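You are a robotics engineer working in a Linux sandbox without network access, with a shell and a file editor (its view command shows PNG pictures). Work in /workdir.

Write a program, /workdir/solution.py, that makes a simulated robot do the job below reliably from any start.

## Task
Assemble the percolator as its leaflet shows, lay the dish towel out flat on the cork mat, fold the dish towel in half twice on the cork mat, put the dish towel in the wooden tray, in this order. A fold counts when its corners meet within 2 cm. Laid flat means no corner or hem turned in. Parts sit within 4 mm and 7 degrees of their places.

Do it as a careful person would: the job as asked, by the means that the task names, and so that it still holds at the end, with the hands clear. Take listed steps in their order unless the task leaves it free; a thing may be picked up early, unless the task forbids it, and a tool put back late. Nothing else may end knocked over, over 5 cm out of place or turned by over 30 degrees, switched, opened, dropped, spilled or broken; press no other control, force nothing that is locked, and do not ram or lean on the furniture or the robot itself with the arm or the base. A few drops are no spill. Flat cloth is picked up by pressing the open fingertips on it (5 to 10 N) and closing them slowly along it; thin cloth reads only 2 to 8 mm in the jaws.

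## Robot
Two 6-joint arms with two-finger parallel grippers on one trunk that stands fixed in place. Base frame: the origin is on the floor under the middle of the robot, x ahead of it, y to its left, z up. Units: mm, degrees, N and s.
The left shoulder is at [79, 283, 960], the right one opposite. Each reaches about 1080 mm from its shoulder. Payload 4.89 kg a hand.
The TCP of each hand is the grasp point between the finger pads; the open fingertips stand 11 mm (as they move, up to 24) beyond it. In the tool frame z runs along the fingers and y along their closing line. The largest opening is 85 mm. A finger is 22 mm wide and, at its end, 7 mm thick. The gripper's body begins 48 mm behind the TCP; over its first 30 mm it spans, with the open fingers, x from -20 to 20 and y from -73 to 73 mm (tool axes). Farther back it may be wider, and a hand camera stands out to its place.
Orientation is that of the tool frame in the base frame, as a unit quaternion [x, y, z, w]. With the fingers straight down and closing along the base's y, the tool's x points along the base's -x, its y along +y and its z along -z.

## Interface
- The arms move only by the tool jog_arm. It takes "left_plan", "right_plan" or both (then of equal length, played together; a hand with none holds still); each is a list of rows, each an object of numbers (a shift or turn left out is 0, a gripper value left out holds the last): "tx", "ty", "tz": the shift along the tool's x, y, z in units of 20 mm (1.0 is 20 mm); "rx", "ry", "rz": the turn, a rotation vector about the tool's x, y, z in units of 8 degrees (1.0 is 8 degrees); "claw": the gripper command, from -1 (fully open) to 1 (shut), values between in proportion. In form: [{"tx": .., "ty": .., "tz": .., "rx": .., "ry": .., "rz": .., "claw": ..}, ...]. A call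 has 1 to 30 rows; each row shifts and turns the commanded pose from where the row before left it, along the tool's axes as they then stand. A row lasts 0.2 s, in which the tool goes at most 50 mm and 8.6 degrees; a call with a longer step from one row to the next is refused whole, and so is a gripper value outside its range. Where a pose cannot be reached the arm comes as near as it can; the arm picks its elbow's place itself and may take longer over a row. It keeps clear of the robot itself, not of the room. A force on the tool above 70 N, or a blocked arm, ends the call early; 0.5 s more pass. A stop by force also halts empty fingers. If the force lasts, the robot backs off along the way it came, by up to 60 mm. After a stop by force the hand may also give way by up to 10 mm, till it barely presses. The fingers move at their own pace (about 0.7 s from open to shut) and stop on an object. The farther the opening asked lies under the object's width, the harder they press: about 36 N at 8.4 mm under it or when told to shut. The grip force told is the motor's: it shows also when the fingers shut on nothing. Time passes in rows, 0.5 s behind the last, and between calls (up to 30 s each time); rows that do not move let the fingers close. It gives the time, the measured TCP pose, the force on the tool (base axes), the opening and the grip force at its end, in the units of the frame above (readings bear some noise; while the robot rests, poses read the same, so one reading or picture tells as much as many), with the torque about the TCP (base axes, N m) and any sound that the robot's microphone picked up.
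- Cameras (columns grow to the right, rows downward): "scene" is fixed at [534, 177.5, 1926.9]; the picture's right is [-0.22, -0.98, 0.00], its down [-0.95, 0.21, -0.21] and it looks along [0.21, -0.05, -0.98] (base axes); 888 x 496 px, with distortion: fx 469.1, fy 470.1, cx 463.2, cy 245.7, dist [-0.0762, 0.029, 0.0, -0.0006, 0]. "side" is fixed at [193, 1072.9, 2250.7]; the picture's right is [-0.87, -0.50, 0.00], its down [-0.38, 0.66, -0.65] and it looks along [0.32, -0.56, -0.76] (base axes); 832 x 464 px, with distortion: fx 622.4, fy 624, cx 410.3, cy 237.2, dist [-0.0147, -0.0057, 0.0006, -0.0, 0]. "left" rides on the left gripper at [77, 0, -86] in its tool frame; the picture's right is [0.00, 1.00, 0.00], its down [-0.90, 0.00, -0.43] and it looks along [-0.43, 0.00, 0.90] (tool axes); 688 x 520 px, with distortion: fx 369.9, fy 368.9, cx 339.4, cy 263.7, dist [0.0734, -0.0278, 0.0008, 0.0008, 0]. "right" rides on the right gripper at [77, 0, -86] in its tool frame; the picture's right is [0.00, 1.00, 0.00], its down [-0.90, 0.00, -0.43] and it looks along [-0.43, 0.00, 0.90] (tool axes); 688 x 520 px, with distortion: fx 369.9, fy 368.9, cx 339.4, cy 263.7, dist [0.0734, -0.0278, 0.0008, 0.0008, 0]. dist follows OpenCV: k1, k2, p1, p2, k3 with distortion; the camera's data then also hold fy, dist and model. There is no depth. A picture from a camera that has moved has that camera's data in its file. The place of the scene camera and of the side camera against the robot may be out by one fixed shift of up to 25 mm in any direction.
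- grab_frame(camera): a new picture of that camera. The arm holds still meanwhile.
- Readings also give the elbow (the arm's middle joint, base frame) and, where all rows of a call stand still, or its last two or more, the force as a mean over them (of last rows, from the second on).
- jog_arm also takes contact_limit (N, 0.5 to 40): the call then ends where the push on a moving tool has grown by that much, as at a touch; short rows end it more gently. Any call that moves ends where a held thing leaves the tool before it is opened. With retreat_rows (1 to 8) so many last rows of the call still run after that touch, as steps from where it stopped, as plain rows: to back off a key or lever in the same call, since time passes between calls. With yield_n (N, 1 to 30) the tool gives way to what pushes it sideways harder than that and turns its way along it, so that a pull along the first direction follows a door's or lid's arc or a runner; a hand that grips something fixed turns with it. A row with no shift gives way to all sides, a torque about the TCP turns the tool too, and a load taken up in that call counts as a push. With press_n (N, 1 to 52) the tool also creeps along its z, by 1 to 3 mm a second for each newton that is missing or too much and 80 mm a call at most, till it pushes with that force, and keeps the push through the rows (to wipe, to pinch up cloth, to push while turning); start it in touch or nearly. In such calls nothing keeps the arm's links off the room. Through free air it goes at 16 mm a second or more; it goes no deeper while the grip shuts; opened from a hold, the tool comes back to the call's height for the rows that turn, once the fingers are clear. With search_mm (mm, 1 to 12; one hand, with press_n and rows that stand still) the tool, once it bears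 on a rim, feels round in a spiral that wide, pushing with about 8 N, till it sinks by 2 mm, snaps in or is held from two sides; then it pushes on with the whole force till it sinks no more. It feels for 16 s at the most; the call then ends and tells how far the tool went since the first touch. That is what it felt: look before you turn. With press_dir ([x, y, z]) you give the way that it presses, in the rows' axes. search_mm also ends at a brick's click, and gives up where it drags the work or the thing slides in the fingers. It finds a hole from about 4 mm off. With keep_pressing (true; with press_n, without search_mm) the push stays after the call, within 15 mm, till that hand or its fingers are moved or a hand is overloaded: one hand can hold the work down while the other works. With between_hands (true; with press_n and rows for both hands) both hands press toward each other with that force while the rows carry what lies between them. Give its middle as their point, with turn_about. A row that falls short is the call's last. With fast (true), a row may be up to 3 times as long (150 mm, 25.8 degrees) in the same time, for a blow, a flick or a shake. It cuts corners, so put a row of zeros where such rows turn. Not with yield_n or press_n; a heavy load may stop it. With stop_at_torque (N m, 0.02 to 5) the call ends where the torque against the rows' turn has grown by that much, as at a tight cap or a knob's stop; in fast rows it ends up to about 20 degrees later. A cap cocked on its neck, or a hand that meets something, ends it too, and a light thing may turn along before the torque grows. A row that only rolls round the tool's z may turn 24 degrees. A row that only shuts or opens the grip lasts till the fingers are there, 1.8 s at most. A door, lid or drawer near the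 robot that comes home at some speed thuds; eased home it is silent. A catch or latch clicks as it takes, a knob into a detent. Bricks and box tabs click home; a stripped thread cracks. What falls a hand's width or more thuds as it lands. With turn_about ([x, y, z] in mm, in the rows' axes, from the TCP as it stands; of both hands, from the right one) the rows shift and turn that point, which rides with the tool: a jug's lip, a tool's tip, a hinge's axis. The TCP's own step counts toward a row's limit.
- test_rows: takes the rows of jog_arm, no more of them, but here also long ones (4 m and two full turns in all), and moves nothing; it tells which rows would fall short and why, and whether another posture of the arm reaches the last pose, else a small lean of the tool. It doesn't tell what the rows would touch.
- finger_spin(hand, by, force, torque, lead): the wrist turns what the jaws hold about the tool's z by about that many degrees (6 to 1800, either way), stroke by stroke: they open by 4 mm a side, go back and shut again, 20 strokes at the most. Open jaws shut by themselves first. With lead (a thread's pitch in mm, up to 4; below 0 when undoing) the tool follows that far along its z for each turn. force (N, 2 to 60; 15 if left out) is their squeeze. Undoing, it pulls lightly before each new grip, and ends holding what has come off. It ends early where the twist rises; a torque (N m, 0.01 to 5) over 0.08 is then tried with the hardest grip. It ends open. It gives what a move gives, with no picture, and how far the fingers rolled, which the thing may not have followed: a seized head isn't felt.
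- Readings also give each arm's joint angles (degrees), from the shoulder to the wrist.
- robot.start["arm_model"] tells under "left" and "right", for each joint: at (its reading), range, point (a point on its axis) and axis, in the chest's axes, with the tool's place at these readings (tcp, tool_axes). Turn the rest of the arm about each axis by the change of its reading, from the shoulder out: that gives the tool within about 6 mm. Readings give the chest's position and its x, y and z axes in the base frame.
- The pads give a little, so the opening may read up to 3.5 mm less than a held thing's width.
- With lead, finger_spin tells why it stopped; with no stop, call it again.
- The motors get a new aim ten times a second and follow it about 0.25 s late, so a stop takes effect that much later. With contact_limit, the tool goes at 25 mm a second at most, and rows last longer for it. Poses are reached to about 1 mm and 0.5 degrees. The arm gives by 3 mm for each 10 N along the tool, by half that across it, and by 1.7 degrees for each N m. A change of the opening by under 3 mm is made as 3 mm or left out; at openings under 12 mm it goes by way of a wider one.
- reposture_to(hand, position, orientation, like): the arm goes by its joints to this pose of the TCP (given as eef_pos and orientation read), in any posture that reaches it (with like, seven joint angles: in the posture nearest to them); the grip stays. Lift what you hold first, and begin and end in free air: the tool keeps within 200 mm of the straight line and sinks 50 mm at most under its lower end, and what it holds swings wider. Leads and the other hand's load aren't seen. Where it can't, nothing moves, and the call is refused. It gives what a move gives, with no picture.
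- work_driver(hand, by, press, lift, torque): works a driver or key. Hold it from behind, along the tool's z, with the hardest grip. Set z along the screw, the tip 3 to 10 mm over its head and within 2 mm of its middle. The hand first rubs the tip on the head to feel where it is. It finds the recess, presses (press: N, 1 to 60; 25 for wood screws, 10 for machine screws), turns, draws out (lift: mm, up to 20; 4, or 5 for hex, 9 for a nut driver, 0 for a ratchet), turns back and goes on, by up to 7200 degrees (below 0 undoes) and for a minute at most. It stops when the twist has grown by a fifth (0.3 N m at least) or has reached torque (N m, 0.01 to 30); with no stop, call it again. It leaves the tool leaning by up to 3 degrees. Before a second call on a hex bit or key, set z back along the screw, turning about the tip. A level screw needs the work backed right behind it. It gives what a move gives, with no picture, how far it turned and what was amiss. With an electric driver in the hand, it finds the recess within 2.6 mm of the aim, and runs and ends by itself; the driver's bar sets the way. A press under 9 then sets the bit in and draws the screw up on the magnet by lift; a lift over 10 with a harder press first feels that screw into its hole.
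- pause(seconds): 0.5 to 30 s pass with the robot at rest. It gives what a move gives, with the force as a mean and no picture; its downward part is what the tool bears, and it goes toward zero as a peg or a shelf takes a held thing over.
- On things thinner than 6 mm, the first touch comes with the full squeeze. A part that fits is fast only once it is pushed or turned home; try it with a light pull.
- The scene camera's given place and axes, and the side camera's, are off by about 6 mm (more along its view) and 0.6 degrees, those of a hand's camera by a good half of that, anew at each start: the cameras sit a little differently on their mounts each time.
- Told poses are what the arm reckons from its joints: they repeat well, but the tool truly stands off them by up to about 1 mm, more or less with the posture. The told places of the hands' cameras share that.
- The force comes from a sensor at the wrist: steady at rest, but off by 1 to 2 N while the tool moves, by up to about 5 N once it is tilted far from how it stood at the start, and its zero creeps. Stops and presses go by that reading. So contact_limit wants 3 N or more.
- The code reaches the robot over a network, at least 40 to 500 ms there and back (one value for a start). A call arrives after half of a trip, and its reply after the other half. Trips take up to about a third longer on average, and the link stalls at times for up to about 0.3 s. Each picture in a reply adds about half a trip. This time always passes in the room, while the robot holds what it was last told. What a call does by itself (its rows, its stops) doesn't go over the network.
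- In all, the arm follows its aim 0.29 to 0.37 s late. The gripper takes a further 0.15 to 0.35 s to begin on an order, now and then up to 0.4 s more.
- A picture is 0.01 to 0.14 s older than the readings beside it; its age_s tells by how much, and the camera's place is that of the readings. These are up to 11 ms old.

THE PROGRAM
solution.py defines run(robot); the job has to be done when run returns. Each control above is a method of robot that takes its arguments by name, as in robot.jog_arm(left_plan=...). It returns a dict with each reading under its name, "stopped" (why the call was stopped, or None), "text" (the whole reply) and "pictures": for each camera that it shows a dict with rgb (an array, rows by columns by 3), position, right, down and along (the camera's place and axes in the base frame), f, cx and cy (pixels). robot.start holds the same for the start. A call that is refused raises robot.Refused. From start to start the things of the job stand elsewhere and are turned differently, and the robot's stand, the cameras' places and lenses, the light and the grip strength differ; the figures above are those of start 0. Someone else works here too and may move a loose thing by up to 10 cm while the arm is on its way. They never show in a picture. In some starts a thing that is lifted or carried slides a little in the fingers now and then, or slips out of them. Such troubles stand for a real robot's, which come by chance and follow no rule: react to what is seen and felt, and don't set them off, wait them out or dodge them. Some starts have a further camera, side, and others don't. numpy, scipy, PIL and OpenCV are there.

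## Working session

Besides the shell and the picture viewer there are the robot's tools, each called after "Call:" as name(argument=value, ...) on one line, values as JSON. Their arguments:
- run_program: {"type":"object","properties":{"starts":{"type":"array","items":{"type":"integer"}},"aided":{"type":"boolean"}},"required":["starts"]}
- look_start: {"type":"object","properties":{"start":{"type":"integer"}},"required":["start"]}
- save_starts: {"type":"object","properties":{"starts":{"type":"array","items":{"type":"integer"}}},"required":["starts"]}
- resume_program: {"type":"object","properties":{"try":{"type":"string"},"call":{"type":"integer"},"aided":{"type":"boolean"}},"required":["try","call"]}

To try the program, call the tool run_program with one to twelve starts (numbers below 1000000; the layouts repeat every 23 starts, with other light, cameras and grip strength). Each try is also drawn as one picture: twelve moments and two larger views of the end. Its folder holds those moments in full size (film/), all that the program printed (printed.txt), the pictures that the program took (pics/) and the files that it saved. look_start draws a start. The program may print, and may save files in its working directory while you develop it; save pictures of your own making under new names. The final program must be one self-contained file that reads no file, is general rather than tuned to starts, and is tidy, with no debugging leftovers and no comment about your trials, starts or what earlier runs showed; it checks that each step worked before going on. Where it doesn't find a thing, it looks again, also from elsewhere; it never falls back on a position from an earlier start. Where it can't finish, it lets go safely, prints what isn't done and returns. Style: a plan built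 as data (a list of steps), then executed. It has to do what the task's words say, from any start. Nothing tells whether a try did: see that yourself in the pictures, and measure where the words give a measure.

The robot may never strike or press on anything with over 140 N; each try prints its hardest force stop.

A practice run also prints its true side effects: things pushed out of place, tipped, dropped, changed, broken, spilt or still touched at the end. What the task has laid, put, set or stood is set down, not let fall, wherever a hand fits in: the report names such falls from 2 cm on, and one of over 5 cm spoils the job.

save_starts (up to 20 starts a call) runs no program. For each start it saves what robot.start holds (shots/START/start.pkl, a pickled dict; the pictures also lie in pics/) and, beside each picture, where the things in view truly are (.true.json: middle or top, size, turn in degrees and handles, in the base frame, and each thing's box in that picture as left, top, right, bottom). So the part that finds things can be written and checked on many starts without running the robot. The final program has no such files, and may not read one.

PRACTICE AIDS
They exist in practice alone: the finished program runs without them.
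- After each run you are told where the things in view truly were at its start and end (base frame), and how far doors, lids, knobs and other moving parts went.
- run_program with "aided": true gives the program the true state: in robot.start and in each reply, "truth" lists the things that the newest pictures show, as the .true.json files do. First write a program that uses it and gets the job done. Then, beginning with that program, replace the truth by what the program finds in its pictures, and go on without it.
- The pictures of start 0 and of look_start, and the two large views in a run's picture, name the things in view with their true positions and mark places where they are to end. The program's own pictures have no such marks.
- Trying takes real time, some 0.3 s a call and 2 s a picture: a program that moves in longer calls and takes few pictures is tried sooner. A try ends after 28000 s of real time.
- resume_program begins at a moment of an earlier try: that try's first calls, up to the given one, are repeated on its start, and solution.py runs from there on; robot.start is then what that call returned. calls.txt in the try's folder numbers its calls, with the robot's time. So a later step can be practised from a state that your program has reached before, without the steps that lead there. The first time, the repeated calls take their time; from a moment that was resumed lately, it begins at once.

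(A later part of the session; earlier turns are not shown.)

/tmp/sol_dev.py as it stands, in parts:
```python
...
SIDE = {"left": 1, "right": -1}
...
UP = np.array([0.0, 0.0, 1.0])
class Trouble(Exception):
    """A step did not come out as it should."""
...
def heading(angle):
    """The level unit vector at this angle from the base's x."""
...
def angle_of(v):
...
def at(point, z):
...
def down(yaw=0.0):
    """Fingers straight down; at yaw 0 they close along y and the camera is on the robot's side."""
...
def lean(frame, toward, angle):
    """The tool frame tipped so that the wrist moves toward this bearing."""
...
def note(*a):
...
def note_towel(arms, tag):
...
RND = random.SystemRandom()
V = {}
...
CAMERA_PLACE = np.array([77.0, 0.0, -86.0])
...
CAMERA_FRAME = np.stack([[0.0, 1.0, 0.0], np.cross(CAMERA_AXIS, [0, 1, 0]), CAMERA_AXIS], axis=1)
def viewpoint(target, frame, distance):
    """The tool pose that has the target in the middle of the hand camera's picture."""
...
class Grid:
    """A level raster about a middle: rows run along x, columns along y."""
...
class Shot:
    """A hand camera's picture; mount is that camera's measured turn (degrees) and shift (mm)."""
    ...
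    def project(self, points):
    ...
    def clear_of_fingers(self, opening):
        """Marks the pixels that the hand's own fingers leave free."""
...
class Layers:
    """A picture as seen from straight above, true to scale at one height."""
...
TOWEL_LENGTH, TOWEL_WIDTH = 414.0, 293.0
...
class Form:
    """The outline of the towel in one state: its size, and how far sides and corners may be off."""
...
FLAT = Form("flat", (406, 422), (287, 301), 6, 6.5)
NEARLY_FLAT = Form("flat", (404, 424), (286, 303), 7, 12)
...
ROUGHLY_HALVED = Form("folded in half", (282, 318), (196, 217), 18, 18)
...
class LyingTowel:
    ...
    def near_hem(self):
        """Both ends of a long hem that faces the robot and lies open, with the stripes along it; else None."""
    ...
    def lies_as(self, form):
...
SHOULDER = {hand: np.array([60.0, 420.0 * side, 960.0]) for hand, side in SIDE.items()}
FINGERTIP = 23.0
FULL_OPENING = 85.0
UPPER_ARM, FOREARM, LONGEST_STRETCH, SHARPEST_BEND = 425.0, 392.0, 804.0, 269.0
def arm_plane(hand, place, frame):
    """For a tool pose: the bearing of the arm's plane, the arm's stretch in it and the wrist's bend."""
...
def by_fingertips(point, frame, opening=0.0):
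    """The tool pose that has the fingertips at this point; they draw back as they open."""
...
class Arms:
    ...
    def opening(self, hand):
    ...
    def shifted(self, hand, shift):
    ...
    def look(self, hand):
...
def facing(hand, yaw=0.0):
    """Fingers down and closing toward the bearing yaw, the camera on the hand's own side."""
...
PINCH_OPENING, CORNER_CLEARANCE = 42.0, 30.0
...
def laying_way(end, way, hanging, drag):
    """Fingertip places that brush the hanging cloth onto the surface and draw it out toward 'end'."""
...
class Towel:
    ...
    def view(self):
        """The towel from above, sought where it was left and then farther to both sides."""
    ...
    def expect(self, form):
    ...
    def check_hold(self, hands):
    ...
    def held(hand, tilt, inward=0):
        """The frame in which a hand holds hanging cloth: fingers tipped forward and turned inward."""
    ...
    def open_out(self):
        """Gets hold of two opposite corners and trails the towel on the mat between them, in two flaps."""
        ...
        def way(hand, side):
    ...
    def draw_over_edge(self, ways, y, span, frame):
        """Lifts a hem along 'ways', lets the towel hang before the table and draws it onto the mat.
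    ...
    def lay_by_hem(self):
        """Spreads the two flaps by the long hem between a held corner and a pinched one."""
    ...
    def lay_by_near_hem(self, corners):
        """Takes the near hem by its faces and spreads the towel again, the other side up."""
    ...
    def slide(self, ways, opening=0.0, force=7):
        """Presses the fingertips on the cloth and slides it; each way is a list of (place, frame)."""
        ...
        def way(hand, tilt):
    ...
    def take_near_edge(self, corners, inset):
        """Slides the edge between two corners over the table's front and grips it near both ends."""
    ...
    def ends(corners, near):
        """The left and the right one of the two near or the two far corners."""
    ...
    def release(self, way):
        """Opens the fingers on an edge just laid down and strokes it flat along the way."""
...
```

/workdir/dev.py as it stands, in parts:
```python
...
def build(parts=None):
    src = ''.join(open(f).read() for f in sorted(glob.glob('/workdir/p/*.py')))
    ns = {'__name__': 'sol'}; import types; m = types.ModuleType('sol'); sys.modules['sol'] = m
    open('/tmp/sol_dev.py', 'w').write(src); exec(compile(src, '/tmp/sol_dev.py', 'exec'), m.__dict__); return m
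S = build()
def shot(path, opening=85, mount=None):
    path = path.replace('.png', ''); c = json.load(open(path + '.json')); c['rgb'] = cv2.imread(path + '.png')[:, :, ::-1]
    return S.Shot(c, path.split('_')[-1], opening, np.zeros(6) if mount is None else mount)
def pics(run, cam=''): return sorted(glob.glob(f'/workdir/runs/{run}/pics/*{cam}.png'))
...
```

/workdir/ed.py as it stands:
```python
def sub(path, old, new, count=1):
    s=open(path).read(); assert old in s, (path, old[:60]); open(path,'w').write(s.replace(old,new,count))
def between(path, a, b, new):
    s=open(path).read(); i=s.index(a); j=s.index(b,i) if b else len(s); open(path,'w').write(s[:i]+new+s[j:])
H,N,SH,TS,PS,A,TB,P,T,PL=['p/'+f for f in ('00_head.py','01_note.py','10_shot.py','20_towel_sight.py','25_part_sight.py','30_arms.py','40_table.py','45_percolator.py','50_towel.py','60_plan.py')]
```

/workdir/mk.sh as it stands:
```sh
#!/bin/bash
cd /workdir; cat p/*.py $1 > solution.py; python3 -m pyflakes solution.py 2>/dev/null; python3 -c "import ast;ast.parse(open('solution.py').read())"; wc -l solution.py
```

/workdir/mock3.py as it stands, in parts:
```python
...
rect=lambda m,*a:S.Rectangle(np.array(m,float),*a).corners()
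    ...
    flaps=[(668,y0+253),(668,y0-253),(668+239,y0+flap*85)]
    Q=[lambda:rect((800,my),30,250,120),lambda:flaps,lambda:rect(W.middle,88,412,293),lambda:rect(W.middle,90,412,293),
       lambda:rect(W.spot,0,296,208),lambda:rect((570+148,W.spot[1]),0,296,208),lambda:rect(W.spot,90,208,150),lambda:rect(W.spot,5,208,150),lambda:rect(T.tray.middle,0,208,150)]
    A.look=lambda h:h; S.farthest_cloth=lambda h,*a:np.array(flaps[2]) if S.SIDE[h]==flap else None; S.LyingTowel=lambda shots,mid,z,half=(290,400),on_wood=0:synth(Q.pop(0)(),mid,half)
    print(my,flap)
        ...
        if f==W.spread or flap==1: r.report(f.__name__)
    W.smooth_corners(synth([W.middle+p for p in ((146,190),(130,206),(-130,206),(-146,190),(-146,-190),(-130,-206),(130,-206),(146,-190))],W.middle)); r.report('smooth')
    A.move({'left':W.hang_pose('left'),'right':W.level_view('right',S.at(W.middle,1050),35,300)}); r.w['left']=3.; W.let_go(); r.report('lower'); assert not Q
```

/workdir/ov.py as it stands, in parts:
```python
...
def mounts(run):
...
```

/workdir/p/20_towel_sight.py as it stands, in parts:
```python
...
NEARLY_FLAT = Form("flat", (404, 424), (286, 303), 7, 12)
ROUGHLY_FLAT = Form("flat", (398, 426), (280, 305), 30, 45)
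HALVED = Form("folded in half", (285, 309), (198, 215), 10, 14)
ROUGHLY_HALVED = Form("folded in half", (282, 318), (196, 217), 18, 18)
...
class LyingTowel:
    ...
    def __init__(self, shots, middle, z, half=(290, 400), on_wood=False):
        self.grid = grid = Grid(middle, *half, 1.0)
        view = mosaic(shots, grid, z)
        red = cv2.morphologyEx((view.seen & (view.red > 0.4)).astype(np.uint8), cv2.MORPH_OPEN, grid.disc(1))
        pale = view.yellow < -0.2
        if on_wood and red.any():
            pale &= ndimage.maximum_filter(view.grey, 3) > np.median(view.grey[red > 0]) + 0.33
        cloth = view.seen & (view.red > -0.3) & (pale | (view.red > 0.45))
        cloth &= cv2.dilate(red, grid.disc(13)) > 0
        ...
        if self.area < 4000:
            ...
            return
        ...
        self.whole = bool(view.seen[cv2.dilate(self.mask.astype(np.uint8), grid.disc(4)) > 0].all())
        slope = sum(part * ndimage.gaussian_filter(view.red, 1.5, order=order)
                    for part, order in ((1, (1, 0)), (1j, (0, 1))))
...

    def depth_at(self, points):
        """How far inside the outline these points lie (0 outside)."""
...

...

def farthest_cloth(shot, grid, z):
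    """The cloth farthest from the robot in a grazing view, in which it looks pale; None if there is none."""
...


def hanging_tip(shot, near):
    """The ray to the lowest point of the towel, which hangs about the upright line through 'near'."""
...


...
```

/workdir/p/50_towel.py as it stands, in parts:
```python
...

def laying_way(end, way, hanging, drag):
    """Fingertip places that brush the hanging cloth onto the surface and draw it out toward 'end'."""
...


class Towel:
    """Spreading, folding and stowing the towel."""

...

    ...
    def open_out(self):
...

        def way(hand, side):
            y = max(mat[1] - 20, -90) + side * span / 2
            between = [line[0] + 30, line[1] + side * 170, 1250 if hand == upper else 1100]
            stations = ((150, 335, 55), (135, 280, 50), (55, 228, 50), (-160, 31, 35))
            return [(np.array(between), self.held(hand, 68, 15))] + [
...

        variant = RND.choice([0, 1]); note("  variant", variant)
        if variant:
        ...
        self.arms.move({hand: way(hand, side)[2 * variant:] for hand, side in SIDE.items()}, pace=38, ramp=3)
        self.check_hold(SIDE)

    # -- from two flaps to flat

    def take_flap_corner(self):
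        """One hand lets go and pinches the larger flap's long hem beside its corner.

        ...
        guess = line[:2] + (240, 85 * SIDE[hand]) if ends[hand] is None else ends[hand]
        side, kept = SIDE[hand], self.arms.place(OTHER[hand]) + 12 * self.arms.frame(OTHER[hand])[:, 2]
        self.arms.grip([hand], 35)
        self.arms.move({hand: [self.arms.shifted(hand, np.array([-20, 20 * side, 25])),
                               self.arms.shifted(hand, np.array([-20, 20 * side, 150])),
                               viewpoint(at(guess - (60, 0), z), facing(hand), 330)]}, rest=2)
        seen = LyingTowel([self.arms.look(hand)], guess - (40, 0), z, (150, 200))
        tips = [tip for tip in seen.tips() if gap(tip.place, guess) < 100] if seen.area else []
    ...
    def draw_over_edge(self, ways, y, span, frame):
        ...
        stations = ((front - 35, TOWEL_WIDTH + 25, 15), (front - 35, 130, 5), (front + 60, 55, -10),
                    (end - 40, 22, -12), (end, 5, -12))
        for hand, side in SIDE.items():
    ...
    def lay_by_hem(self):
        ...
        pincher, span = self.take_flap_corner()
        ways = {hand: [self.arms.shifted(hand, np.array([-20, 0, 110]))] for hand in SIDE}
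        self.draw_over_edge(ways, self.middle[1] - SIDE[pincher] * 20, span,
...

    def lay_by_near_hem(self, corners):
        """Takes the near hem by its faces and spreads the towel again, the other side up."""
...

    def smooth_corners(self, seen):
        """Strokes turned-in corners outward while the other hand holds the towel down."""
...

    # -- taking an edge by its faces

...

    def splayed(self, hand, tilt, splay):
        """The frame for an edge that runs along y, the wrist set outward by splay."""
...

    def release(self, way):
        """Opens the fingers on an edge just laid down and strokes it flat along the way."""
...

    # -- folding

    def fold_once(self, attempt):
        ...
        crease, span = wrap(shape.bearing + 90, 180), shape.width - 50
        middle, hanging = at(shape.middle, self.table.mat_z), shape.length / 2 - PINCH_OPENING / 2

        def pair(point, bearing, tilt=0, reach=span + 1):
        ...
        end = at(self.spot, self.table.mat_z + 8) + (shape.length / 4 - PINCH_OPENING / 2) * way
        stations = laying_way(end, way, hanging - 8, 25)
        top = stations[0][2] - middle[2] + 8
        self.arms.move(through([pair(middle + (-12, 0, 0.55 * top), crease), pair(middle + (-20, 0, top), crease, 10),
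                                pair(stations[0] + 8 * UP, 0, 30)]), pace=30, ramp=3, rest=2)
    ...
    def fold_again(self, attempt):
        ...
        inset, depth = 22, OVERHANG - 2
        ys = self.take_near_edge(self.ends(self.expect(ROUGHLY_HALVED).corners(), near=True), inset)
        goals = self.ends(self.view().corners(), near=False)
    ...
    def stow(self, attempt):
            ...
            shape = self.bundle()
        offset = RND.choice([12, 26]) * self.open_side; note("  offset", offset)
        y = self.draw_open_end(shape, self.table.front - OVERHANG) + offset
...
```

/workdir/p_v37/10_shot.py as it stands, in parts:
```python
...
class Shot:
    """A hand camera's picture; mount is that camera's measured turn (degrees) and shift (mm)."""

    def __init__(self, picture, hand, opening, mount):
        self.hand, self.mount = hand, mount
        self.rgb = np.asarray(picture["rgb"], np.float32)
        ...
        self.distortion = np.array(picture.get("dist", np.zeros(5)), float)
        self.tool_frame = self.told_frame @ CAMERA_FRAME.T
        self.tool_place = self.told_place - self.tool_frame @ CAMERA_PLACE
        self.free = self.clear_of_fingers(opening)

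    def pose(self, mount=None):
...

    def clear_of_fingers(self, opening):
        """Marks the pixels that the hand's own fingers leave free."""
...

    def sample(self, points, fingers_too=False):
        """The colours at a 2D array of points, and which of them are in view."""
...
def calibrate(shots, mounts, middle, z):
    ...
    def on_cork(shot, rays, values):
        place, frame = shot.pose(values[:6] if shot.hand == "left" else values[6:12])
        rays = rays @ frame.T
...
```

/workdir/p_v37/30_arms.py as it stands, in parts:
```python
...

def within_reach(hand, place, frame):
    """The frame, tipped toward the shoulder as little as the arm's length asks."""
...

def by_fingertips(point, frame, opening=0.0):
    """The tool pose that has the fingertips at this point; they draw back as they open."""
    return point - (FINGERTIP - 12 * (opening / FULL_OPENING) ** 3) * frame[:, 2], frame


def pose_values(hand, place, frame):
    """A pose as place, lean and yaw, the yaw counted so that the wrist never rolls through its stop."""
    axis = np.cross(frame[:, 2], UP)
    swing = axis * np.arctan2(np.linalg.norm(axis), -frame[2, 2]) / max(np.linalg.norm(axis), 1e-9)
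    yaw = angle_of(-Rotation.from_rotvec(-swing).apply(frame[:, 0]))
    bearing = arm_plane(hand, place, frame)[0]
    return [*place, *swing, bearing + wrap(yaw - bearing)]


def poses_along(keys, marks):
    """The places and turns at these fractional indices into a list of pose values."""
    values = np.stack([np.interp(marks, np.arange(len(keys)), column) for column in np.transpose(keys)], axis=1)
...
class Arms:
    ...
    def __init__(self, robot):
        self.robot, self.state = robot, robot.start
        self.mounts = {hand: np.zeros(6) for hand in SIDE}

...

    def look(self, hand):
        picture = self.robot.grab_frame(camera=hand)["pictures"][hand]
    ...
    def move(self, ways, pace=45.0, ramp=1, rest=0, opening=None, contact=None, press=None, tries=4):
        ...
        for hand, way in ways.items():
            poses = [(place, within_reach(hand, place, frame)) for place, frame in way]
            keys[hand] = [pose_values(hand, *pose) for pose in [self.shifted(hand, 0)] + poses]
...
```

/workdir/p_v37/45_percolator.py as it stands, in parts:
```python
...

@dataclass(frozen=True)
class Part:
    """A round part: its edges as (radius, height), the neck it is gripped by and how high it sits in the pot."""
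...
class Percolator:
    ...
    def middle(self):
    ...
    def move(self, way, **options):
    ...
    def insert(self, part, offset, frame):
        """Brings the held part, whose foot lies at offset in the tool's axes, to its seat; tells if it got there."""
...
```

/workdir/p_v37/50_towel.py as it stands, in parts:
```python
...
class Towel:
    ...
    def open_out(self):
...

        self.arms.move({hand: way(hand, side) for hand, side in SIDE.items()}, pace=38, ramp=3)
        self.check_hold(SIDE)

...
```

```bash
cd /workdir; cp -r p p_v38; cat > /tmp/e.py <<'E'
import sys; sys.path.insert(0,'/workdir')
from ed import *
# --- any camera's picture
sub(SH,'''    """A hand camera's picture; mount is that camera's measured turn (degrees) and shift (mm)."""

    def __init__(self, picture, hand, opening, mount):
        self.hand, self.mount = hand, mount''','''    """A camera's picture; mount is that camera's measured turn (degrees) and shift (mm)."""

    def __init__(self, picture, camera, mount):
        self.camera, self.mount = camera, mount''')
sub(SH,'''        self.tool_frame = self.told_frame @ CAMERA_FRAME.T
        self.tool_place = self.told_place - self.tool_frame @ CAMERA_PLACE
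        self.free = self.clear_of_fingers(opening)
''','''        self.free = np.ones(self.rgb.shape[:2], np.uint8)
''')
between(SH,'    def clear_of_fingers','    def sample','''    def tool_pose(self):
        """The pose of the hand that the camera rides on."""
        frame = self.told_frame @ CAMERA_FRAME.T
        return self.told_place - frame @ CAMERA_PLACE, frame

    def mask_fingers(self, opening):
        """Marks the pixels that the hand's own fingers cover."""
        place, frame = self.tool_pose()
        inner, tip = opening / 2 - 3, 28 - 13 * (opening / 85) ** 2
        for sign in (1, -1):
            for corners in ([(inner, tip), (inner + 16, tip), (inner + 23, -22), (inner, -22)],
                            [(inner, -20), (inner + 31, -20), (66, -70), (inner / 3, -70)]):
                box = np.array([[x, sign * y, z] for y, z in corners for x in (-15, 15)])
                pixels = self.project(place + box @ frame.T)
                cv2.fillConvexPoly(self.free, cv2.convexHull(pixels.astype(np.int32)), 0)

''')
sub(SH,'shot.hand == "left"','shot.camera == "left"')
sub(A,'self.mounts = {hand: np.zeros(6) for hand in SIDE}','self.mounts = {camera: np.zeros(6) for camera in (*SIDE, "scene")}')
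between(A,'    def look(self','    def jog','''    def look(self, camera):
        shot = Shot(self.robot.grab_frame(camera=camera)["pictures"][camera], camera, self.mounts[camera])
        if camera in SIDE:
            shot.mask_fingers(self.opening(camera))
        return shot

''')
# --- weave
sub(TS,'''@dataclass
class Tip:''','''def weave(view, grid):
    """The stripes at each place as complex numbers: their strength, at four times their bearing."""
    slope = sum(part * ndimage.gaussian_filter(view.red, 1.5 / grid.step, order=order)
                for part, order in ((1, (1, 0)), (1j, (0, 1))))
    return np.abs(slope) ** 2 * np.exp(4j * np.angle(slope))


@dataclass
class Tip:''')
between(TS,'        slope = sum(part * ndimage.gaussian_filter(view.red, 1.5, order','    def depth_at','''        self.weave = np.angle(ndimage.gaussian_filter(weave(view, grid) * (self.depth > 5), 12))

''')
sub(TS,'ROUGHLY_FLAT = Form("flat", (398, 426), (280, 305), 30, 45)\n','')
between(TS,'def farthest_cloth','def hanging_tip','''def upper_flap(shot, crease):
    """Of a towel doubled along its diagonal, with the flaps beyond the crease: the side of the upper one's corner."""
    grid = Grid(crease + (70, 0, 0), 45, 70, 1.5)
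    note("  weave", np.round(np.degrees(np.angle(weave(Layers(shot, grid, crease[2]), grid).sum())) / 4 % 90))
    return "left" if weave(Layers(shot, grid, crease[2]), grid).sum().imag < 0 else "right"


''')
# --- towel
between(T,'def laying_way','class Towel','')
between(T,'        variant = RND.choice','        self.check_hold(SIDE)\n\n    # -- from two flaps','''        self.arms.move({hand: way(hand, side) for hand, side in SIDE.items()}, pace=38, ramp=3)
''')
sub(T,'y = max(mat[1] - 20, -90) + side * span / 2','y = max(mat[1] - 20, -90) + side * (span / 2 + 5)')
sub(T,'stations = ((150, 335, 55), (135, 280, 50), (55, 228, 50), (-160, 31, 35))','stations = ((160, 335, 55), (150, 268, 50), (35, 222, 50), (-160, 31, 35))')
between(T,'''        """One hand lets go and pinches the larger''','        side, kept =','''        """One hand lets go and pinches the upper flap's long hem beside its corner.

        Gives that hand and the length of hem between both hands.
        """
        z = self.table.mat_z + 2
        crease = at((self.arms.place("left") + self.arms.place("right")) / 2, z)
        hand = upper_flap(self.arms.look("scene"), crease)
        guess = crease[:2] + (245, 85 * SIDE[hand])
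''')
sub(T,'''        self.arms.move({hand: [self.arms.shifted(hand, np.array([-20, 20 * side, 25])),
                               self.arms.shifted(hand, np.array([-20, 20 * side, 150])),
                               viewpoint(at(guess - (60, 0), z), facing(hand), 330)]}, rest=2)
''','''        self.arms.move({hand: [self.arms.shifted(hand, np.array([-20, 20 * side, rise])) for rise in (25, 150)]})
        self.arms.move({hand: viewpoint(at(guess - (60, 0), z), facing(hand), 330)}, rest=2, opening=FULL_OPENING)
''')
sub(T,'(end - 40, 22, -12), (end, 5, -12))','(end - 50, 28, -12), (end - 5, 18, -12))')
sub(T,'''        self.check_hold(SIDE)
        self.release(heading(0))''','''        self.check_hold(SIDE)
        self.release(heading(0), 9)''')
between(T,'''        ways = {hand: [self.arms.shifted(hand, np.array([-20, 0, 110]))] for hand in SIDE}''','    def lay_by_near_hem','''        y, ways = self.middle[1] - SIDE[pincher] * 20, {}

        def frame(hand, tilt):
            return down() if hand == pincher else self.held(hand, tilt)

        for hand, side in SIDE.items():
            hanging = np.array([self.table.front + 110, y + side * span / 2, self.table.mat_z + TOWEL_WIDTH + 50])
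            ways[hand] = [self.arms.shifted(hand, np.array([-20, 0, 110])), by_fingertips(hanging, frame(hand, 75))]
        self.draw_over_edge(ways, y, span, frame)

''')
between(T,'    def smooth_corners','    # -- taking an edge','''    def open_hem(self):
        """The ends of the near hem, if the towel lies open enough to be taken by it; else None."""
        if self.view().area < 0.6 * TOWEL_LENGTH * TOWEL_WIDTH:
            return None
        self.draw_in()
        return self.view().near_hem()

    def spread(self, attempt):
        """Works the towel flat: by two opposite corners, then by one long hem, then by the other."""
        if self.stalled or self.open_hem() is None:
            self.stalled = False
            self.open_out()
            self.lay_by_hem()
        for form in (FLAT, FLAT, FLAT, NEARLY_FLAT):
            corners = self.open_hem()
            if corners is None:
                raise Trouble("the towel's near hem does not lie open")
            self.lay_by_near_hem(corners)
            if self.view().lies_as(form):
                return
        self.stalled = True
        raise Trouble("the towel would not lie flat")

''')
sub(T,'''    def splayed(self''','''    def draw_in(self):
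        """Draws cloth that hangs over the table's front edge back onto the top, by its far corners."""
        for _ in range(2):
            seen = self.view()
            if seen.outline[:, 0].min() < self.table.front:
                places = seen.grid.xy[seen.depth > 22]
                corners = {hand: places[np.argmax(places @ (1, 2 * side))] for hand, side in SIDE.items()}
                note("  draw in", corners)
                self.slide({hand: [(place, facing(hand)), (place + (38, 0), facing(hand))]
                            for hand, place in corners.items()})

    def splayed(self''')
between(T,'    def release(self, way)','    # -- folding','''    def release(self, way, drop=-5):
        """Opens the fingers on an edge just laid down and strokes it flat along the way, sinking by drop."""
        note_towel(self.arms, "laid")
        self.arms.move({hand: self.arms.shifted(hand, 3 * UP) for hand in SIDE}, opening=18, rest=3)
        self.arms.move({hand: [self.arms.shifted(hand, 30 * way - (drop + 3) * UP), self.arms.shifted(hand, 38 * way + 80 * UP)]
                        for hand in SIDE}, pace=25)

''')
sub(T,'shape.length / 2 - PINCH_OPENING / 2\n','shape.length / 2 - 8\n')
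sub(T,'''        stations = laying_way(end, way, hanging - 8, 25)
        top = stations[0][2] - middle[2] + 8
''','''        stations = [end - back * way + height * UP for back, height in (
            (hanging + 66, hanging + 4), (hanging + 48, hanging - 15), (hanging - 10, hanging - 27), (30, 26), (0, 0))]
        top = hanging + 22
''')
sub(T,'''        ys = self.take_near_edge(self.ends(self.expect(ROUGHLY_HALVED).corners(), near=True), inset)''','''        self.draw_in()
        ys = self.take_near_edge(self.ends(self.expect(ROUGHLY_HALVED).corners(), near=True), inset)''')
sub(T,'offset = RND.choice([12, 26]) * self.open_side','offset = 14 * self.open_side')
sub('dev.py',"return S.Shot(c, path.split('_')[-1], opening, np.zeros(6) if mount is None else mount)","s = S.Shot(c, path.split('_')[-1], np.zeros(6) if mount is None else mount)\n    if s.camera in S.SIDE: s.mask_fingers(opening)\n    return s")
E
python3 /tmp/e.py; grep -n "tool_frame\|tool_place\|\.hand\b\|Shot(" p/*.py; cat p/25_part_sight.py p/45_percolator.py; cat mock.py
```

```text
p/30_arms.py:85:        shot = Shot(self.robot.grab_frame(camera=camera)["pictures"][camera], camera, self.mounts[camera])


# ---------------------------------------------------------------- seeing the percolator's parts

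def edge_field(shot, grid, z):
    """The edges seen from above, as strength (0 to 1) times exp(2i * direction), and what is in view."""
    colours, seen = shot.sample(grid.points(z), fingers_too=True)
    pixel = max(grid.step, (shot.pose()[0][2] - z) / shot.focal[0]) / grid.step
    logs = np.log(colours + 12)
    slopes = sum(part * pixel * ndimage.gaussian_filter(logs, (0.8 * pixel, 0.8 * pixel, 0), order=order)
                 for part, order in ((1, (1, 0, 0)), (1j, (0, 1, 0))))
    field = (slopes ** 2).sum(axis=2)
    strength = np.sqrt(np.abs(field)) + 1e-6
    seen = cv2.erode(seen.astype(np.uint8), grid.disc(2 * pixel * grid.step))
    return seen * field / (strength * (strength + 0.06)), seen.astype(np.float32)


def circle_scores(field, seen, step, radius):
    """For each place as a circle's middle: the edges along that circle, and the share of it in view."""
    reach = int(radius / step) + 2
    offsets = np.subtract(*np.meshgrid(np.arange(-reach, reach + 1), -1j * np.arange(-reach, reach + 1), indexing="ij"))
    ring = np.maximum(0, 1 - np.abs(np.abs(offsets) - radius / step))
    ring /= ring.sum()
    facing_out = ring * np.exp(2j * np.angle(offsets))

    def summed(layer, weights):
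        return cv2.filter2D(layer.astype(np.float32), -1, weights.astype(np.float32), borderType=cv2.BORDER_CONSTANT)

    return summed(field.real, facing_out.real) + summed(field.imag, facing_out.imag), summed(seen, ring)


def find_circles(shots, circles, base_z, middle, reach, step):
    """How well a stack of level circles (radius, height) fits within reach of a middle, and where."""
    margin = max(radius for radius, _ in circles) + 4
    grid = Grid(middle, reach + margin, reach + margin, step)
    edges, share = sum(np.array(circle_scores(*edge_field(shot, grid, base_z + height), step, radius))
                       for shot in shots for radius, height in circles)
    score = edges / np.maximum(share, 0.4 * len(shots) * len(circles))
    score[np.abs(grid.xy - middle[:2]).max(axis=2) > reach + margin / 2] = 0
    place = peak(score)
    return (0.0, middle) if place is None else (float(score.max()), grid.place(place))


# ---------------------------------------------------------------- assembling the percolator

@dataclass(frozen=True)
class Part:
    """A round part: its edges as (radius, height), the neck it is gripped by and how high it sits in the pot."""
    name: str
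    circles: tuple
    height: float
    neck: float = 0.0
    grip_depth: float = 0.0
    play: float = 12.0
    seat: float = 0.0


POT = Part("coffee pot", ((43, 114.5), (40.7, 115)), 115)
STEM = Part("pump stem", ((37, 2), (37, 2), (4, 126.3)), 128, 8, 26, seat=4)
BASKET = Part("coffee basket", ((4.5, 36), (29.1, 36.2), (26.3, 35.7)), 36, 13, 16, play=7, seat=76)
SPREADER = Part("spreader plate", ((4.6, 12), (29.1, 2.5)), 12, 15, 8.5, seat=112)
LID = Part("coffee pot lid", ((45, 8.3), (37, 21), (12, 35.5)), 39, 24, 13, seat=109)
PARTS = (STEM, BASKET, SPREADER, LID)
STEM_TOP = ((4, 126.3), (8.3, 72.8))
CARRY_HEIGHT = 145.0


class Percolator:
    """Finding the parts and fitting them, with the left hand."""

    def __init__(self, arms, table):
        self.arms, self.table = arms, table
        self.pot = None
        self.way_back = []

    @property
    def top(self):
        return self.table.mat_z - MAT_THICKNESS

    @property
    def middle(self):
        return self.table.mat.middle + (-10, 420)

    def move(self, way, **options):
        return self.arms.move({"left": way}, **options)

    def risen(self, height=CARRY_HEIGHT + FINGERTIP + 15):
        """The present pose, raised to where the fingers pass over everything."""
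        return self.arms.shifted("left", max(0, self.top + height - self.arms.place("left")[2]) * UP)

    # -- looking

    def look_round(self, middle):
        shots = []
        for x in (-70, 80):
            self.move([self.risen(), viewpoint(at(middle + (x, 0), self.top), ahead(0, -12), 400)],
                      rest=2, opening=FULL_OPENING)
            shots.append(self.arms.look("left"))
        return shots

    @staticmethod
    def locate(shots, circles, near, reach, least=0.35):
        """Where a stack of circles stands, at the height of 'near' and within reach of it; else None."""
        score, place = find_circles(shots, circles, near[2], near, reach, 1.0) if reach > 10 else (1.0, near)
        if score > 0.8 * least:
            score, place = find_circles(shots, circles, near[2], place, min(reach, 8), 0.3)
        note("  locate", circles[0], round(score, 2), place)
        return at(place, near[2]) if score > least else None

    def find_pot(self):
        """Finds the pot; gives the pictures that show it and the table round it."""
        for shift in ((0, 0), (40, -120), (40, 120)):
            shots = self.look_round(self.middle + shift)
            self.pot = self.locate(shots, POT.circles, at(self.middle + shift, self.top), 260, 0.45)
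            if self.pot is not None:
                return shots
        raise Trouble("the coffee pot was not found")

    def in_pot(self, part):
        """Where the part's foot is, if it is seen on the pot; two slanting views give its height."""
        shots, bearing = [], arm_plane("left", self.pot, down())[0]
        place = self.pot + (part.seat + part.height + 75) * UP
        for yaw in (-45, 45):
            self.move([self.risen(), (place, down(bearing + yaw))], rest=2, opening=FULL_OPENING)
            shots.append(self.arms.look("left"))
        circles = STEM_TOP if part is STEM else part.circles
        heights = self.top + part.seat + np.arange(-1.5, 10, 1.5)
        fits = [(*find_circles(shots, circles, z, self.pot, 8, 0.4), z) for z in heights]
        score, place, z = max(fits, key=lambda fit: fit[0])
        note("  in pot", np.array([f[0] for f in fits]) * 100, place - self.pot[:2], z - self.top - part.seat)
        note_parts(self.arms, part, "done")
        return at(place, z) if score > 0.42 else None

    def sits(self, part, foot):
        return foot is not None and foot[2] - self.top - part.seat < 2 and gap(foot, self.pot) < 9

    def find(self, part):
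        """Where the part's foot is, on the table, on the mat or on the pot."""
        shots = self.find_pot()
        foot = self.locate(shots, part.circles, at(self.middle, self.top), 260, 0.55)
        note_parts(self.arms, part, "round")
        if foot is not None and gap(foot, self.pot) > 50:
            return at(foot, self.table.mat_z if self.table.mat.beyond(foot) < 0 else self.top)
        foot = self.in_pot(part)
        if foot is None:
            raise Trouble(f"the {part.name} was not found")
        return foot

    # -- handling

    @staticmethod
    def holding(part, foot, frame):
        """The tool pose that has a part by its neck."""
        return by_fingertips(foot + (part.height - part.grip_depth) * UP, frame)

    def holds(self, part):
        return abs(self.arms.opening("left") - part.neck) < 2.5

    def frames(self, part, foot):
        """The tool frames for taking a part and for fitting it, tipped alike and no more than reach asks."""
        def reaches(point, frame):
            poses = (self.holding(part, point + z * UP, frame) for z in (0, self.top + CARRY_HEIGHT - point[2]))
            return all(arm_plane("left", *pose)[1] < LONGEST_STRETCH - 4 for pose in poses)

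        bearing = arm_plane("left", self.pot, down())[0]
        distance = gap(foot, self.pot)
        toward_pot = np.clip(angle_of(self.pot - foot), -130, 130) if distance > 50 else bearing
        for tilt in range(16 if 50 < distance < 100 and part is not STEM else 0, 41, 2):
            for yaw in np.linspace(toward_pot, bearing, 5):
                if reaches(foot, ahead(yaw, tilt)) and reaches(self.pot, ahead(bearing, tilt)):
                    return ahead(yaw, tilt), ahead(bearing, tilt)
        raise Trouble(f"the {part.name} is out of reach")

    def take(self, part, foot):
        """Grips the part by its neck; gives where its foot is, and the frame in which to fit it."""
        circles = STEM_TOP if part is STEM and gap(foot, self.pot) < 50 else part.circles
        for _ in range(4):
            frame, fitting = self.frames(part, foot)
            place, _ = self.holding(part, foot + (part.grip_depth + 28) * UP - 8 * at(frame[:, 0], 0), frame)
            self.move([self.risen(), (at(place, max(self.risen()[0][2], place[2])), frame), (place, frame)],
                      opening=part.neck + 14, rest=2)
            expected, foot = foot, self.locate([self.arms.look("left")], circles, foot, 30, 0.45)
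            note_parts(self.arms, part, "hover")
            if foot is None:
                raise Trouble(f"the {part.name} is no longer where it was seen")
            if gap(foot, expected) < 4:
                break
        self.move(self.holding(part, foot + (part.grip_depth + 8) * UP, frame), opening=part.neck + part.play, rest=1)
        place, _ = self.holding(part, foot, frame)
        if self.move((place, frame), contact=5) and self.arms.place("left")[2] > place[2] + 6:
            raise Trouble(f"the fingers met something above the {part.name}'s neck")
        self.arms.grip(["left"], max(0, part.neck - 9))
        if not self.holds(part):
            raise Trouble(f"the fingers missed the {part.name}")
        self.way_back = [self.arms.shifted("left", (self.top + CARRY_HEIGHT - foot[2]) * UP), self.arms.shifted("left", 0)]
        return foot, fitting

    def sink(self, search=None):
        """Presses gently along the upright till the held part sinks no further."""
        press = {"press_n": 5, "press_dir": (-UP @ self.arms.frame("left")).tolist()}
        if search:
            self.arms.jog({"left": [{"tx": 0.0}] * 4}, **{**press, "press_n": 8}, search_mm=search)
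        for _ in range(6):
            before = self.arms.place("left")[2]
            self.arms.jog({"left": [{"tx": 0.0}] * 5}, **press)
            if before - self.arms.place("left")[2] < 1:
                return

    def insert(self, part, offset, frame):
        """Brings the held part, whose foot lies at offset in the tool's axes, to its seat; tells if it got there."""
        def foot():
            return self.arms.place("left") + self.arms.frame("left") @ offset

        def carrying(point, height):
            return at(point, self.top + height) - frame @ offset, frame

        self.move([self.arms.shifted("left", (self.top + CARRY_HEIGHT - foot()[2]) * UP),
                   carrying(self.pot + (0, 80, 0), CARRY_HEIGHT)], pace=35, ramp=3, rest=2)
        note_parts(self.arms, part, "beside")
        if not self.holds(part):
            raise Trouble(f"the {part.name} slipped out of the fingers")
        shots = [self.arms.look("left")]
        held, pot = self.locate(shots, part.circles, foot(), 25, 0.3), self.locate(shots, POT.circles, self.pot, 120)
        if held is None or pot is None:
            raise Trouble(f"the {part.name} in the fingers, or the pot, is not seen")
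        offset = (held - self.arms.place("left")) @ self.arms.frame("left")
        note("  offset", offset)
        self.pot = goal = pot
        if part in (BASKET, SPREADER):
            tip = self.locate(shots, STEM_TOP, pot + STEM.seat * UP, 6, 0.3)
            goal = pot if tip is None else tip
        entry = (POT.height if part in (STEM, LID) else STEM.seat + STEM.height) + 4
        self.move([carrying(goal, CARRY_HEIGHT), carrying(goal, entry)], pace=25, ramp=2, rest=1)
        for _ in range(3):
            note("  off", (goal - foot())[:2])
            if gap(goal, foot()) > 0.4:
                self.move(self.arms.shifted("left", at(goal - foot(), 0)), rest=1)
        note_parts(self.arms, part, "over")
        self.move(self.arms.shifted("left", (self.top + part.seat - 3 - foot()[2]) * UP), contact=4)
        for search in (None, 3, 5):
            if not self.holds(part):
                raise Trouble(f"the {part.name} slipped out of the fingers")
            self.sink(search)
            above = foot()[2] - self.top - part.seat
            note("  above", round(above, 1), (goal - foot())[:2])
            if above < 2:
                break
        return above < 8

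    def fit(self, part, attempt):
        foot = self.find(part)
        if self.sits(part, foot):
            return
        foot, frame = self.take(part, foot)
        offset = (foot - self.arms.place("left")) @ self.arms.frame("left")
        if not any(self.insert(part, offset, frame) for _ in range(3)):
            raise Trouble(f"the {part.name} would not go in")
        self.way_back = []
        self.arms.grip(["left"], part.neck + 7)
        if not self.sits(part, self.in_pot(part)):
            raise Trouble(f"the {part.name} does not sit in its place")

    def let_go(self):
        """Puts back a part that is still held, and lifts the hand clear."""
        if self.way_back and any(self.holds(part) for part in PARTS):
            above, (place, frame) = self.way_back
            self.move([self.risen(above[0][2] - self.top), above, (place + 12 * UP, frame)], pace=30, ramp=2)
            self.move((place - 6 * UP, frame), contact=4)
        self.way_back = []
        self.arms.grip(["left"], min(FULL_OPENING, self.arms.opening("left") + 8))
        self.move(self.risen())
from dev import *
from scipy.spatial.transform import Rotation as Rot
class Fake:
    class Refused(Exception): pass
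    def __init__(s):
        s.p={'left':np.array([580.,356,1070]),'right':np.array([549.,-114,1072])}; s.R={h:S.down() for h in s.p}; s.w={h:85. for h in s.p}; s.t=0; s.worst={}; s.start=s.state(); s.held=3.
    def state(s):
        d={'stopped':None,'time_s':s.t}
        for h in s.p: d[h+'_eef_pos']=s.p[h].tolist(); d[h+'_orientation']=Rot.from_matrix(s.R[h]).as_quat().tolist(); d[h+'_width']=s.w[h]; d[h+'_ft_force']=[0,0,0]
        return d
    def jog_arm(s,left_plan=None,right_plan=None,**k):
        n=len(left_plan or right_plan); assert n<=30
        for i in range(n):
            for h,pl in (('left',left_plan),('right',right_plan)):
                if not pl: continue
                r=pl[i]; t=20*np.array([r.get(a,0) for a in('tx','ty','tz')]); q=8*np.array([r.get(a,0) for a in('rx','ry','rz')])
                assert np.linalg.norm(t)<=(150 if k.get("fast") else 50) and np.linalg.norm(q)<=8.6,(t,q)
                s.p[h]=s.p[h]+s.R[h]@t; s.R[h]=s.R[h]@Rot.from_rotvec(q,degrees=True).as_matrix()
                if 'claw' in r: s.w[h]=max((1-r['claw'])*42.5,s.held)
                b,st,bend=S.arm_plane(h,s.p[h],s.R[h]); ax=S.heading(b+90); d5=S.unit(np.cross(s.R[h][:,2],ax))
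                roll=np.degrees(np.arctan2(np.cross(d5,-s.R[h][:,0])@-s.R[h][:,2],d5@-s.R[h][:,0]))
                for nm,v in (('roll',abs(roll)),('stretch',st),('bend',bend),('-sing',-np.linalg.norm(np.cross(s.R[h][:,2],ax)))): s.worst[h[0]+nm]=round(max(s.worst.get(h[0]+nm,-1e9),v),2)
            s.worst['-gap']=round(max(s.worst.get('-gap',-1e9),-np.linalg.norm(s.p['left']-s.p['right'])))
        s.t+=n*.2+.5; return s.state()
    def report(s,tag): print(tag,'t%.0f'%s.t,{k:float(v) for k,v in s.worst.items()}); s.worst={}
S.note_state=lambda a:None; S.note_towel=lambda a,t:None
if __name__=='__main__':
  def pair(run,a,b): return [shot(f'runs/{run}/pics/{a:03d}_left'),shot(f'runs/{run}/pics/{b:03d}_right')]
  flat=S.LyingTowel(pair('011_start3',107,108),[780,30],746); print(flat.rectangle(),flat.flaw(flat.rectangle()),[round(h.merit,2) for h in flat.hems()])
  part=S.LyingTowel(pair('007_start19',60,61),[780,30],746); print([(round(h.merit,2),h.outward) for h in part.hems()])
  S.note=lambda *a:None
  for my in (-110,90):
    r=Fake(); A=S.Arms(r); A.look=lambda h:None; T=S.Table(A); T.mat=S.Rectangle(np.array([810.,my]),0,400,560); T.mat_z=744; W=S.Towel(A,T)
    ov=lambda m=None: T.overview(W.middle if m is None else m)
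    ov(); r.report('overview')
    def low(hand):
        g=S.at(A.place(S.OTHER[hand]),1020)
        for i,d in ((35,400),(55,300),(15,300)): A.move({hand:W.level_view(hand,g,i,d)},opening=85)
        return g
    W.lowest_corner=low
    W.open_out(part); r.report('open_out'); ov()
    for hem in flat.hems()[:2]+part.hems()[:1]: W.lay_by_hem(flat,hem); ov(); r.report('hem')
    class V:
        def __init__(s,*a): s.r=S.Rectangle(*a)
        def rectangle(s): return s.r
    W.view=lambda m=None:(ov(m),V(W.middle,90,420,300))[1]; W.fold_once(0); r.report('fold1')
    W.view=lambda m=None:(ov(m),V(W.landing,60 if my>50 else -60,300,210))[1]; W.fold_again(0); r.report('fold2')
    T.find_tray=lambda:S.Rectangle(np.array([790.,my-423]),0,285,225)
    W.view=lambda m=None:(ov(m),V(W.landing-(25,0),90,210,150))[1]
    W.stow(0); r.report('stow')
    W.let_go()
```

```bash
cd /workdir; cat > /tmp/e.py <<'E'
import sys; sys.path.insert(0,'/workdir')
from ed import *
between(SH,'    def tool_pose','    def mask_fingers','')
sub(SH,'        place, frame = self.tool_pose()\n','        frame = self.told_frame @ CAMERA_FRAME.T\n        place = self.told_place - frame @ CAMERA_PLACE\n')
sub('mock3.py',"S.farthest_cloth=lambda h,*a:np.array(flaps[2]) if S.SIDE[h]==flap else None;","S.upper_flap=lambda *a:'left' if flap==1 else 'right';")
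between('mock3.py',"    W.smooth_corners","    A.move({'left':W.hang_pose","")
sub('mock3.py',"lambda:flaps,lambda:rect(W.middle,88,412,293),","lambda:flaps,lambda:rect(W.middle-(50,0),88,412,293),lambda:rect(W.middle,88,412,293),")
E
python3 /tmp/e.py; python3 mock3.py 2>&1 | sed "s/'//g; s/stretch/st/g; s/: /=/g; s/\.0,/,/g" | cut -c1-190
```

```text
-110 1
spread t105 {lroll=98.06, lst=803.93, lbend=256.88, l-sing=-0.67, rroll=115.85, rst=802.23, rbend=266.6, r-sing=-0.55, -gap=-256.0}
fold_once t131 {lroll=73.18, lst=803.77, lbend=115.68, l-sing=-0.89, rroll=81.55, rst=802.76, rbend=117.31, r-sing=-0.82, -gap=-243.0}
fold_again t153 {lroll=83.64, lst=803.72, lbend=262.67, l-sing=-0.89, rroll=83.36, rst=801.7, rbend=265.79, r-sing=-0.98, -gap=-164.0}
stow t203 {lroll=89.84, lst=742.43, lbend=103.88, l-sing=-1, -gap=-215, rroll=113.72, rst=755.3, rbend=242.98, r-sing=-0.63}
lower t207 {lroll=89.88, lst=802.69, lbend=124.66, l-sing=-0.99, rroll=104.12, rst=675.73, rbend=188.91, r-sing=-0.71, -gap=-475.0}
-110 -1
spread t105 {lroll=98.06, lst=803.5, lbend=256.88, l-sing=-0.67, rroll=115.85, rst=802.13, rbend=266.6, r-sing=-0.55, -gap=-256.0}
lower t207 {lroll=89.88, lst=803.77, lbend=262.67, l-sing=-0.89, rroll=113.72, rst=802.76, rbend=265.79, r-sing=-0.63, -gap=-164.0}
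-10 1
spread t104 {lroll=99.84, lst=803.77, lbend=266.52, l-sing=-0.62, rroll=112.52, rst=803.63, rbend=267.11, r-sing=-0.6, -gap=-256.0}
fold_once t130 {lroll=73.18, lst=803.77, lbend=127.3, l-sing=-0.89, rroll=81.55, rst=802.76, rbend=117.31, r-sing=-0.82, -gap=-243.0}
fold_again t152 {lroll=83.64, lst=803.72, lbend=262.67, l-sing=-0.89, rroll=83.36, rst=801.7, rbend=265.79, r-sing=-0.98, -gap=-164.0}
stow t202 {lroll=100.47, lst=742.07, lbend=104.19, l-sing=-1, -gap=-256, rroll=111.71, rst=755.3, rbend=246.71, r-sing=-0.63}
lower t206 {lroll=100.06, lst=803.51, lbend=118.11, l-sing=-0.99, rroll=95.97, rst=670.71, rbend=196.26, r-sing=-0.85, -gap=-444.0}
-10 -1
spread t104 {lroll=99.84, lst=803.51, lbend=266.52, l-sing=-0.62, rroll=112.52, rst=803.63, rbend=267.11, r-sing=-0.6, -gap=-256.0}
lower t206 {lroll=100.47, lst=803.77, lbend=262.67, l-sing=-0.89, rroll=111.71, rst=802.76, rbend=265.79, r-sing=-0.63, -gap=-164.0}
90 1
spread t103 {lroll=115, lst=803.54, lbend=267.08, l-sing=-0.56, rroll=98.49, rst=802.96, rbend=266.56, r-sing=-0.66, -gap=-256.0}
fold_once t128 {lroll=81.55, lst=802.76, lbend=117.31, l-sing=-0.82, rroll=73.18, rst=803.77, rbend=128.04, r-sing=-0.89, -gap=-243.0}
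fold_again t150 {lroll=83.36, lst=801.7, lbend=265.79, l-sing=-0.98, rroll=83.64, rst=803.72, rbend=262.67, r-sing=-0.89, -gap=-164.0}
stow t196 {lroll=110.88, lst=745.92, lbend=104.14, l-sing=-1, -gap=-256, rroll=96.21, rst=764.39, rbend=265.78, r-sing=-0.86}
lower t200 {lroll=110.33, lst=785.17, lbend=120.01, l-sing=-0.97, rroll=87.94, rst=680.14, rbend=198.27, r-sing=-0.93, -gap=-419.0}
90 -1
spread t103 {lroll=115, lst=803.78, lbend=267.08, l-sing=-0.56, rroll=98.49, rst=802.6, rbend=266.56, r-sing=-0.66, -gap=-256.0}
lower t200 {lroll=110.88, lst=802.76, lbend=265.79, l-sing=-0.82, rroll=96.21, rst=803.77, rbend=265.78, r-sing=-0.86, -gap=-164.0}
```

```bash
cd /workdir; cat > /tmp/e.py <<'E'
import sys; sys.path.insert(0,'/workdir')
from ed import *
between(A,'def within_reach','def pose_values','''def by_fingertips(point, frame, opening=0.0):
    """The tool pose that has the fingertips at this point; they draw back as they open."""
    return point - (FINGERTIP - 12 * (opening / FULL_OPENING) ** 3) * frame[:, 2], frame


def within_reach(hand, place, frame):
    """The pose, tipped about the fingertips toward the shoulder as little as the arm's length asks."""
    toward = angle_of(SHOULDER[hand] - place + 242 * frame[:, 2])
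    for angle in range(51):
        pose = by_fingertips(place + FINGERTIP * frame[:, 2], lean(frame, toward, angle))
        if arm_plane(hand, *pose)[1] <= LONGEST_STRETCH:
            return pose
    raise Trouble(f"the {hand} hand cannot reach {np.round(place)}")


''')
sub(A,'poses = [(place, within_reach(hand, place, frame)) for place, frame in way]','poses = [within_reach(hand, *pose) for pose in way]')
E
python3 /tmp/e.py; python3 mock3.py 2>&1 | sed "s/'//g; s/stretch/st/g; s/: /=/g; s/\.0,/,/g" | cut -c1-170 | head -5; cat > x/once.py <<'E'
V.update(limit=2400)
E
./mk.sh x/once.py
```

```text
-110 1
spread t105 {lroll=98.06, lst=803.47, lbend=256.88, l-sing=-0.67, rroll=115.85, rst=803.76, rbend=266.6, r-sing=-0.55, -gap=-256.0}
fold_once t131 {lroll=73.18, lst=802.46, lbend=115.68, l-sing=-0.89, rroll=81.55, rst=802.94, rbend=117.31, r-sing=-0.82, -gap=-241.0}
fold_again t153 {lroll=83.64, lst=803.33, lbend=262.67, l-sing=-0.89, rroll=83.38, rst=800.7, rbend=265.79, r-sing=-0.98, -gap=-164.0}
stow t203 {lroll=89.84, lst=742.43, lbend=103.88, l-sing=-1, -gap=-215, rroll=113.72, rst=755.3, rbend=242.98, r-sing=-0.63}
1639 solution.py
```

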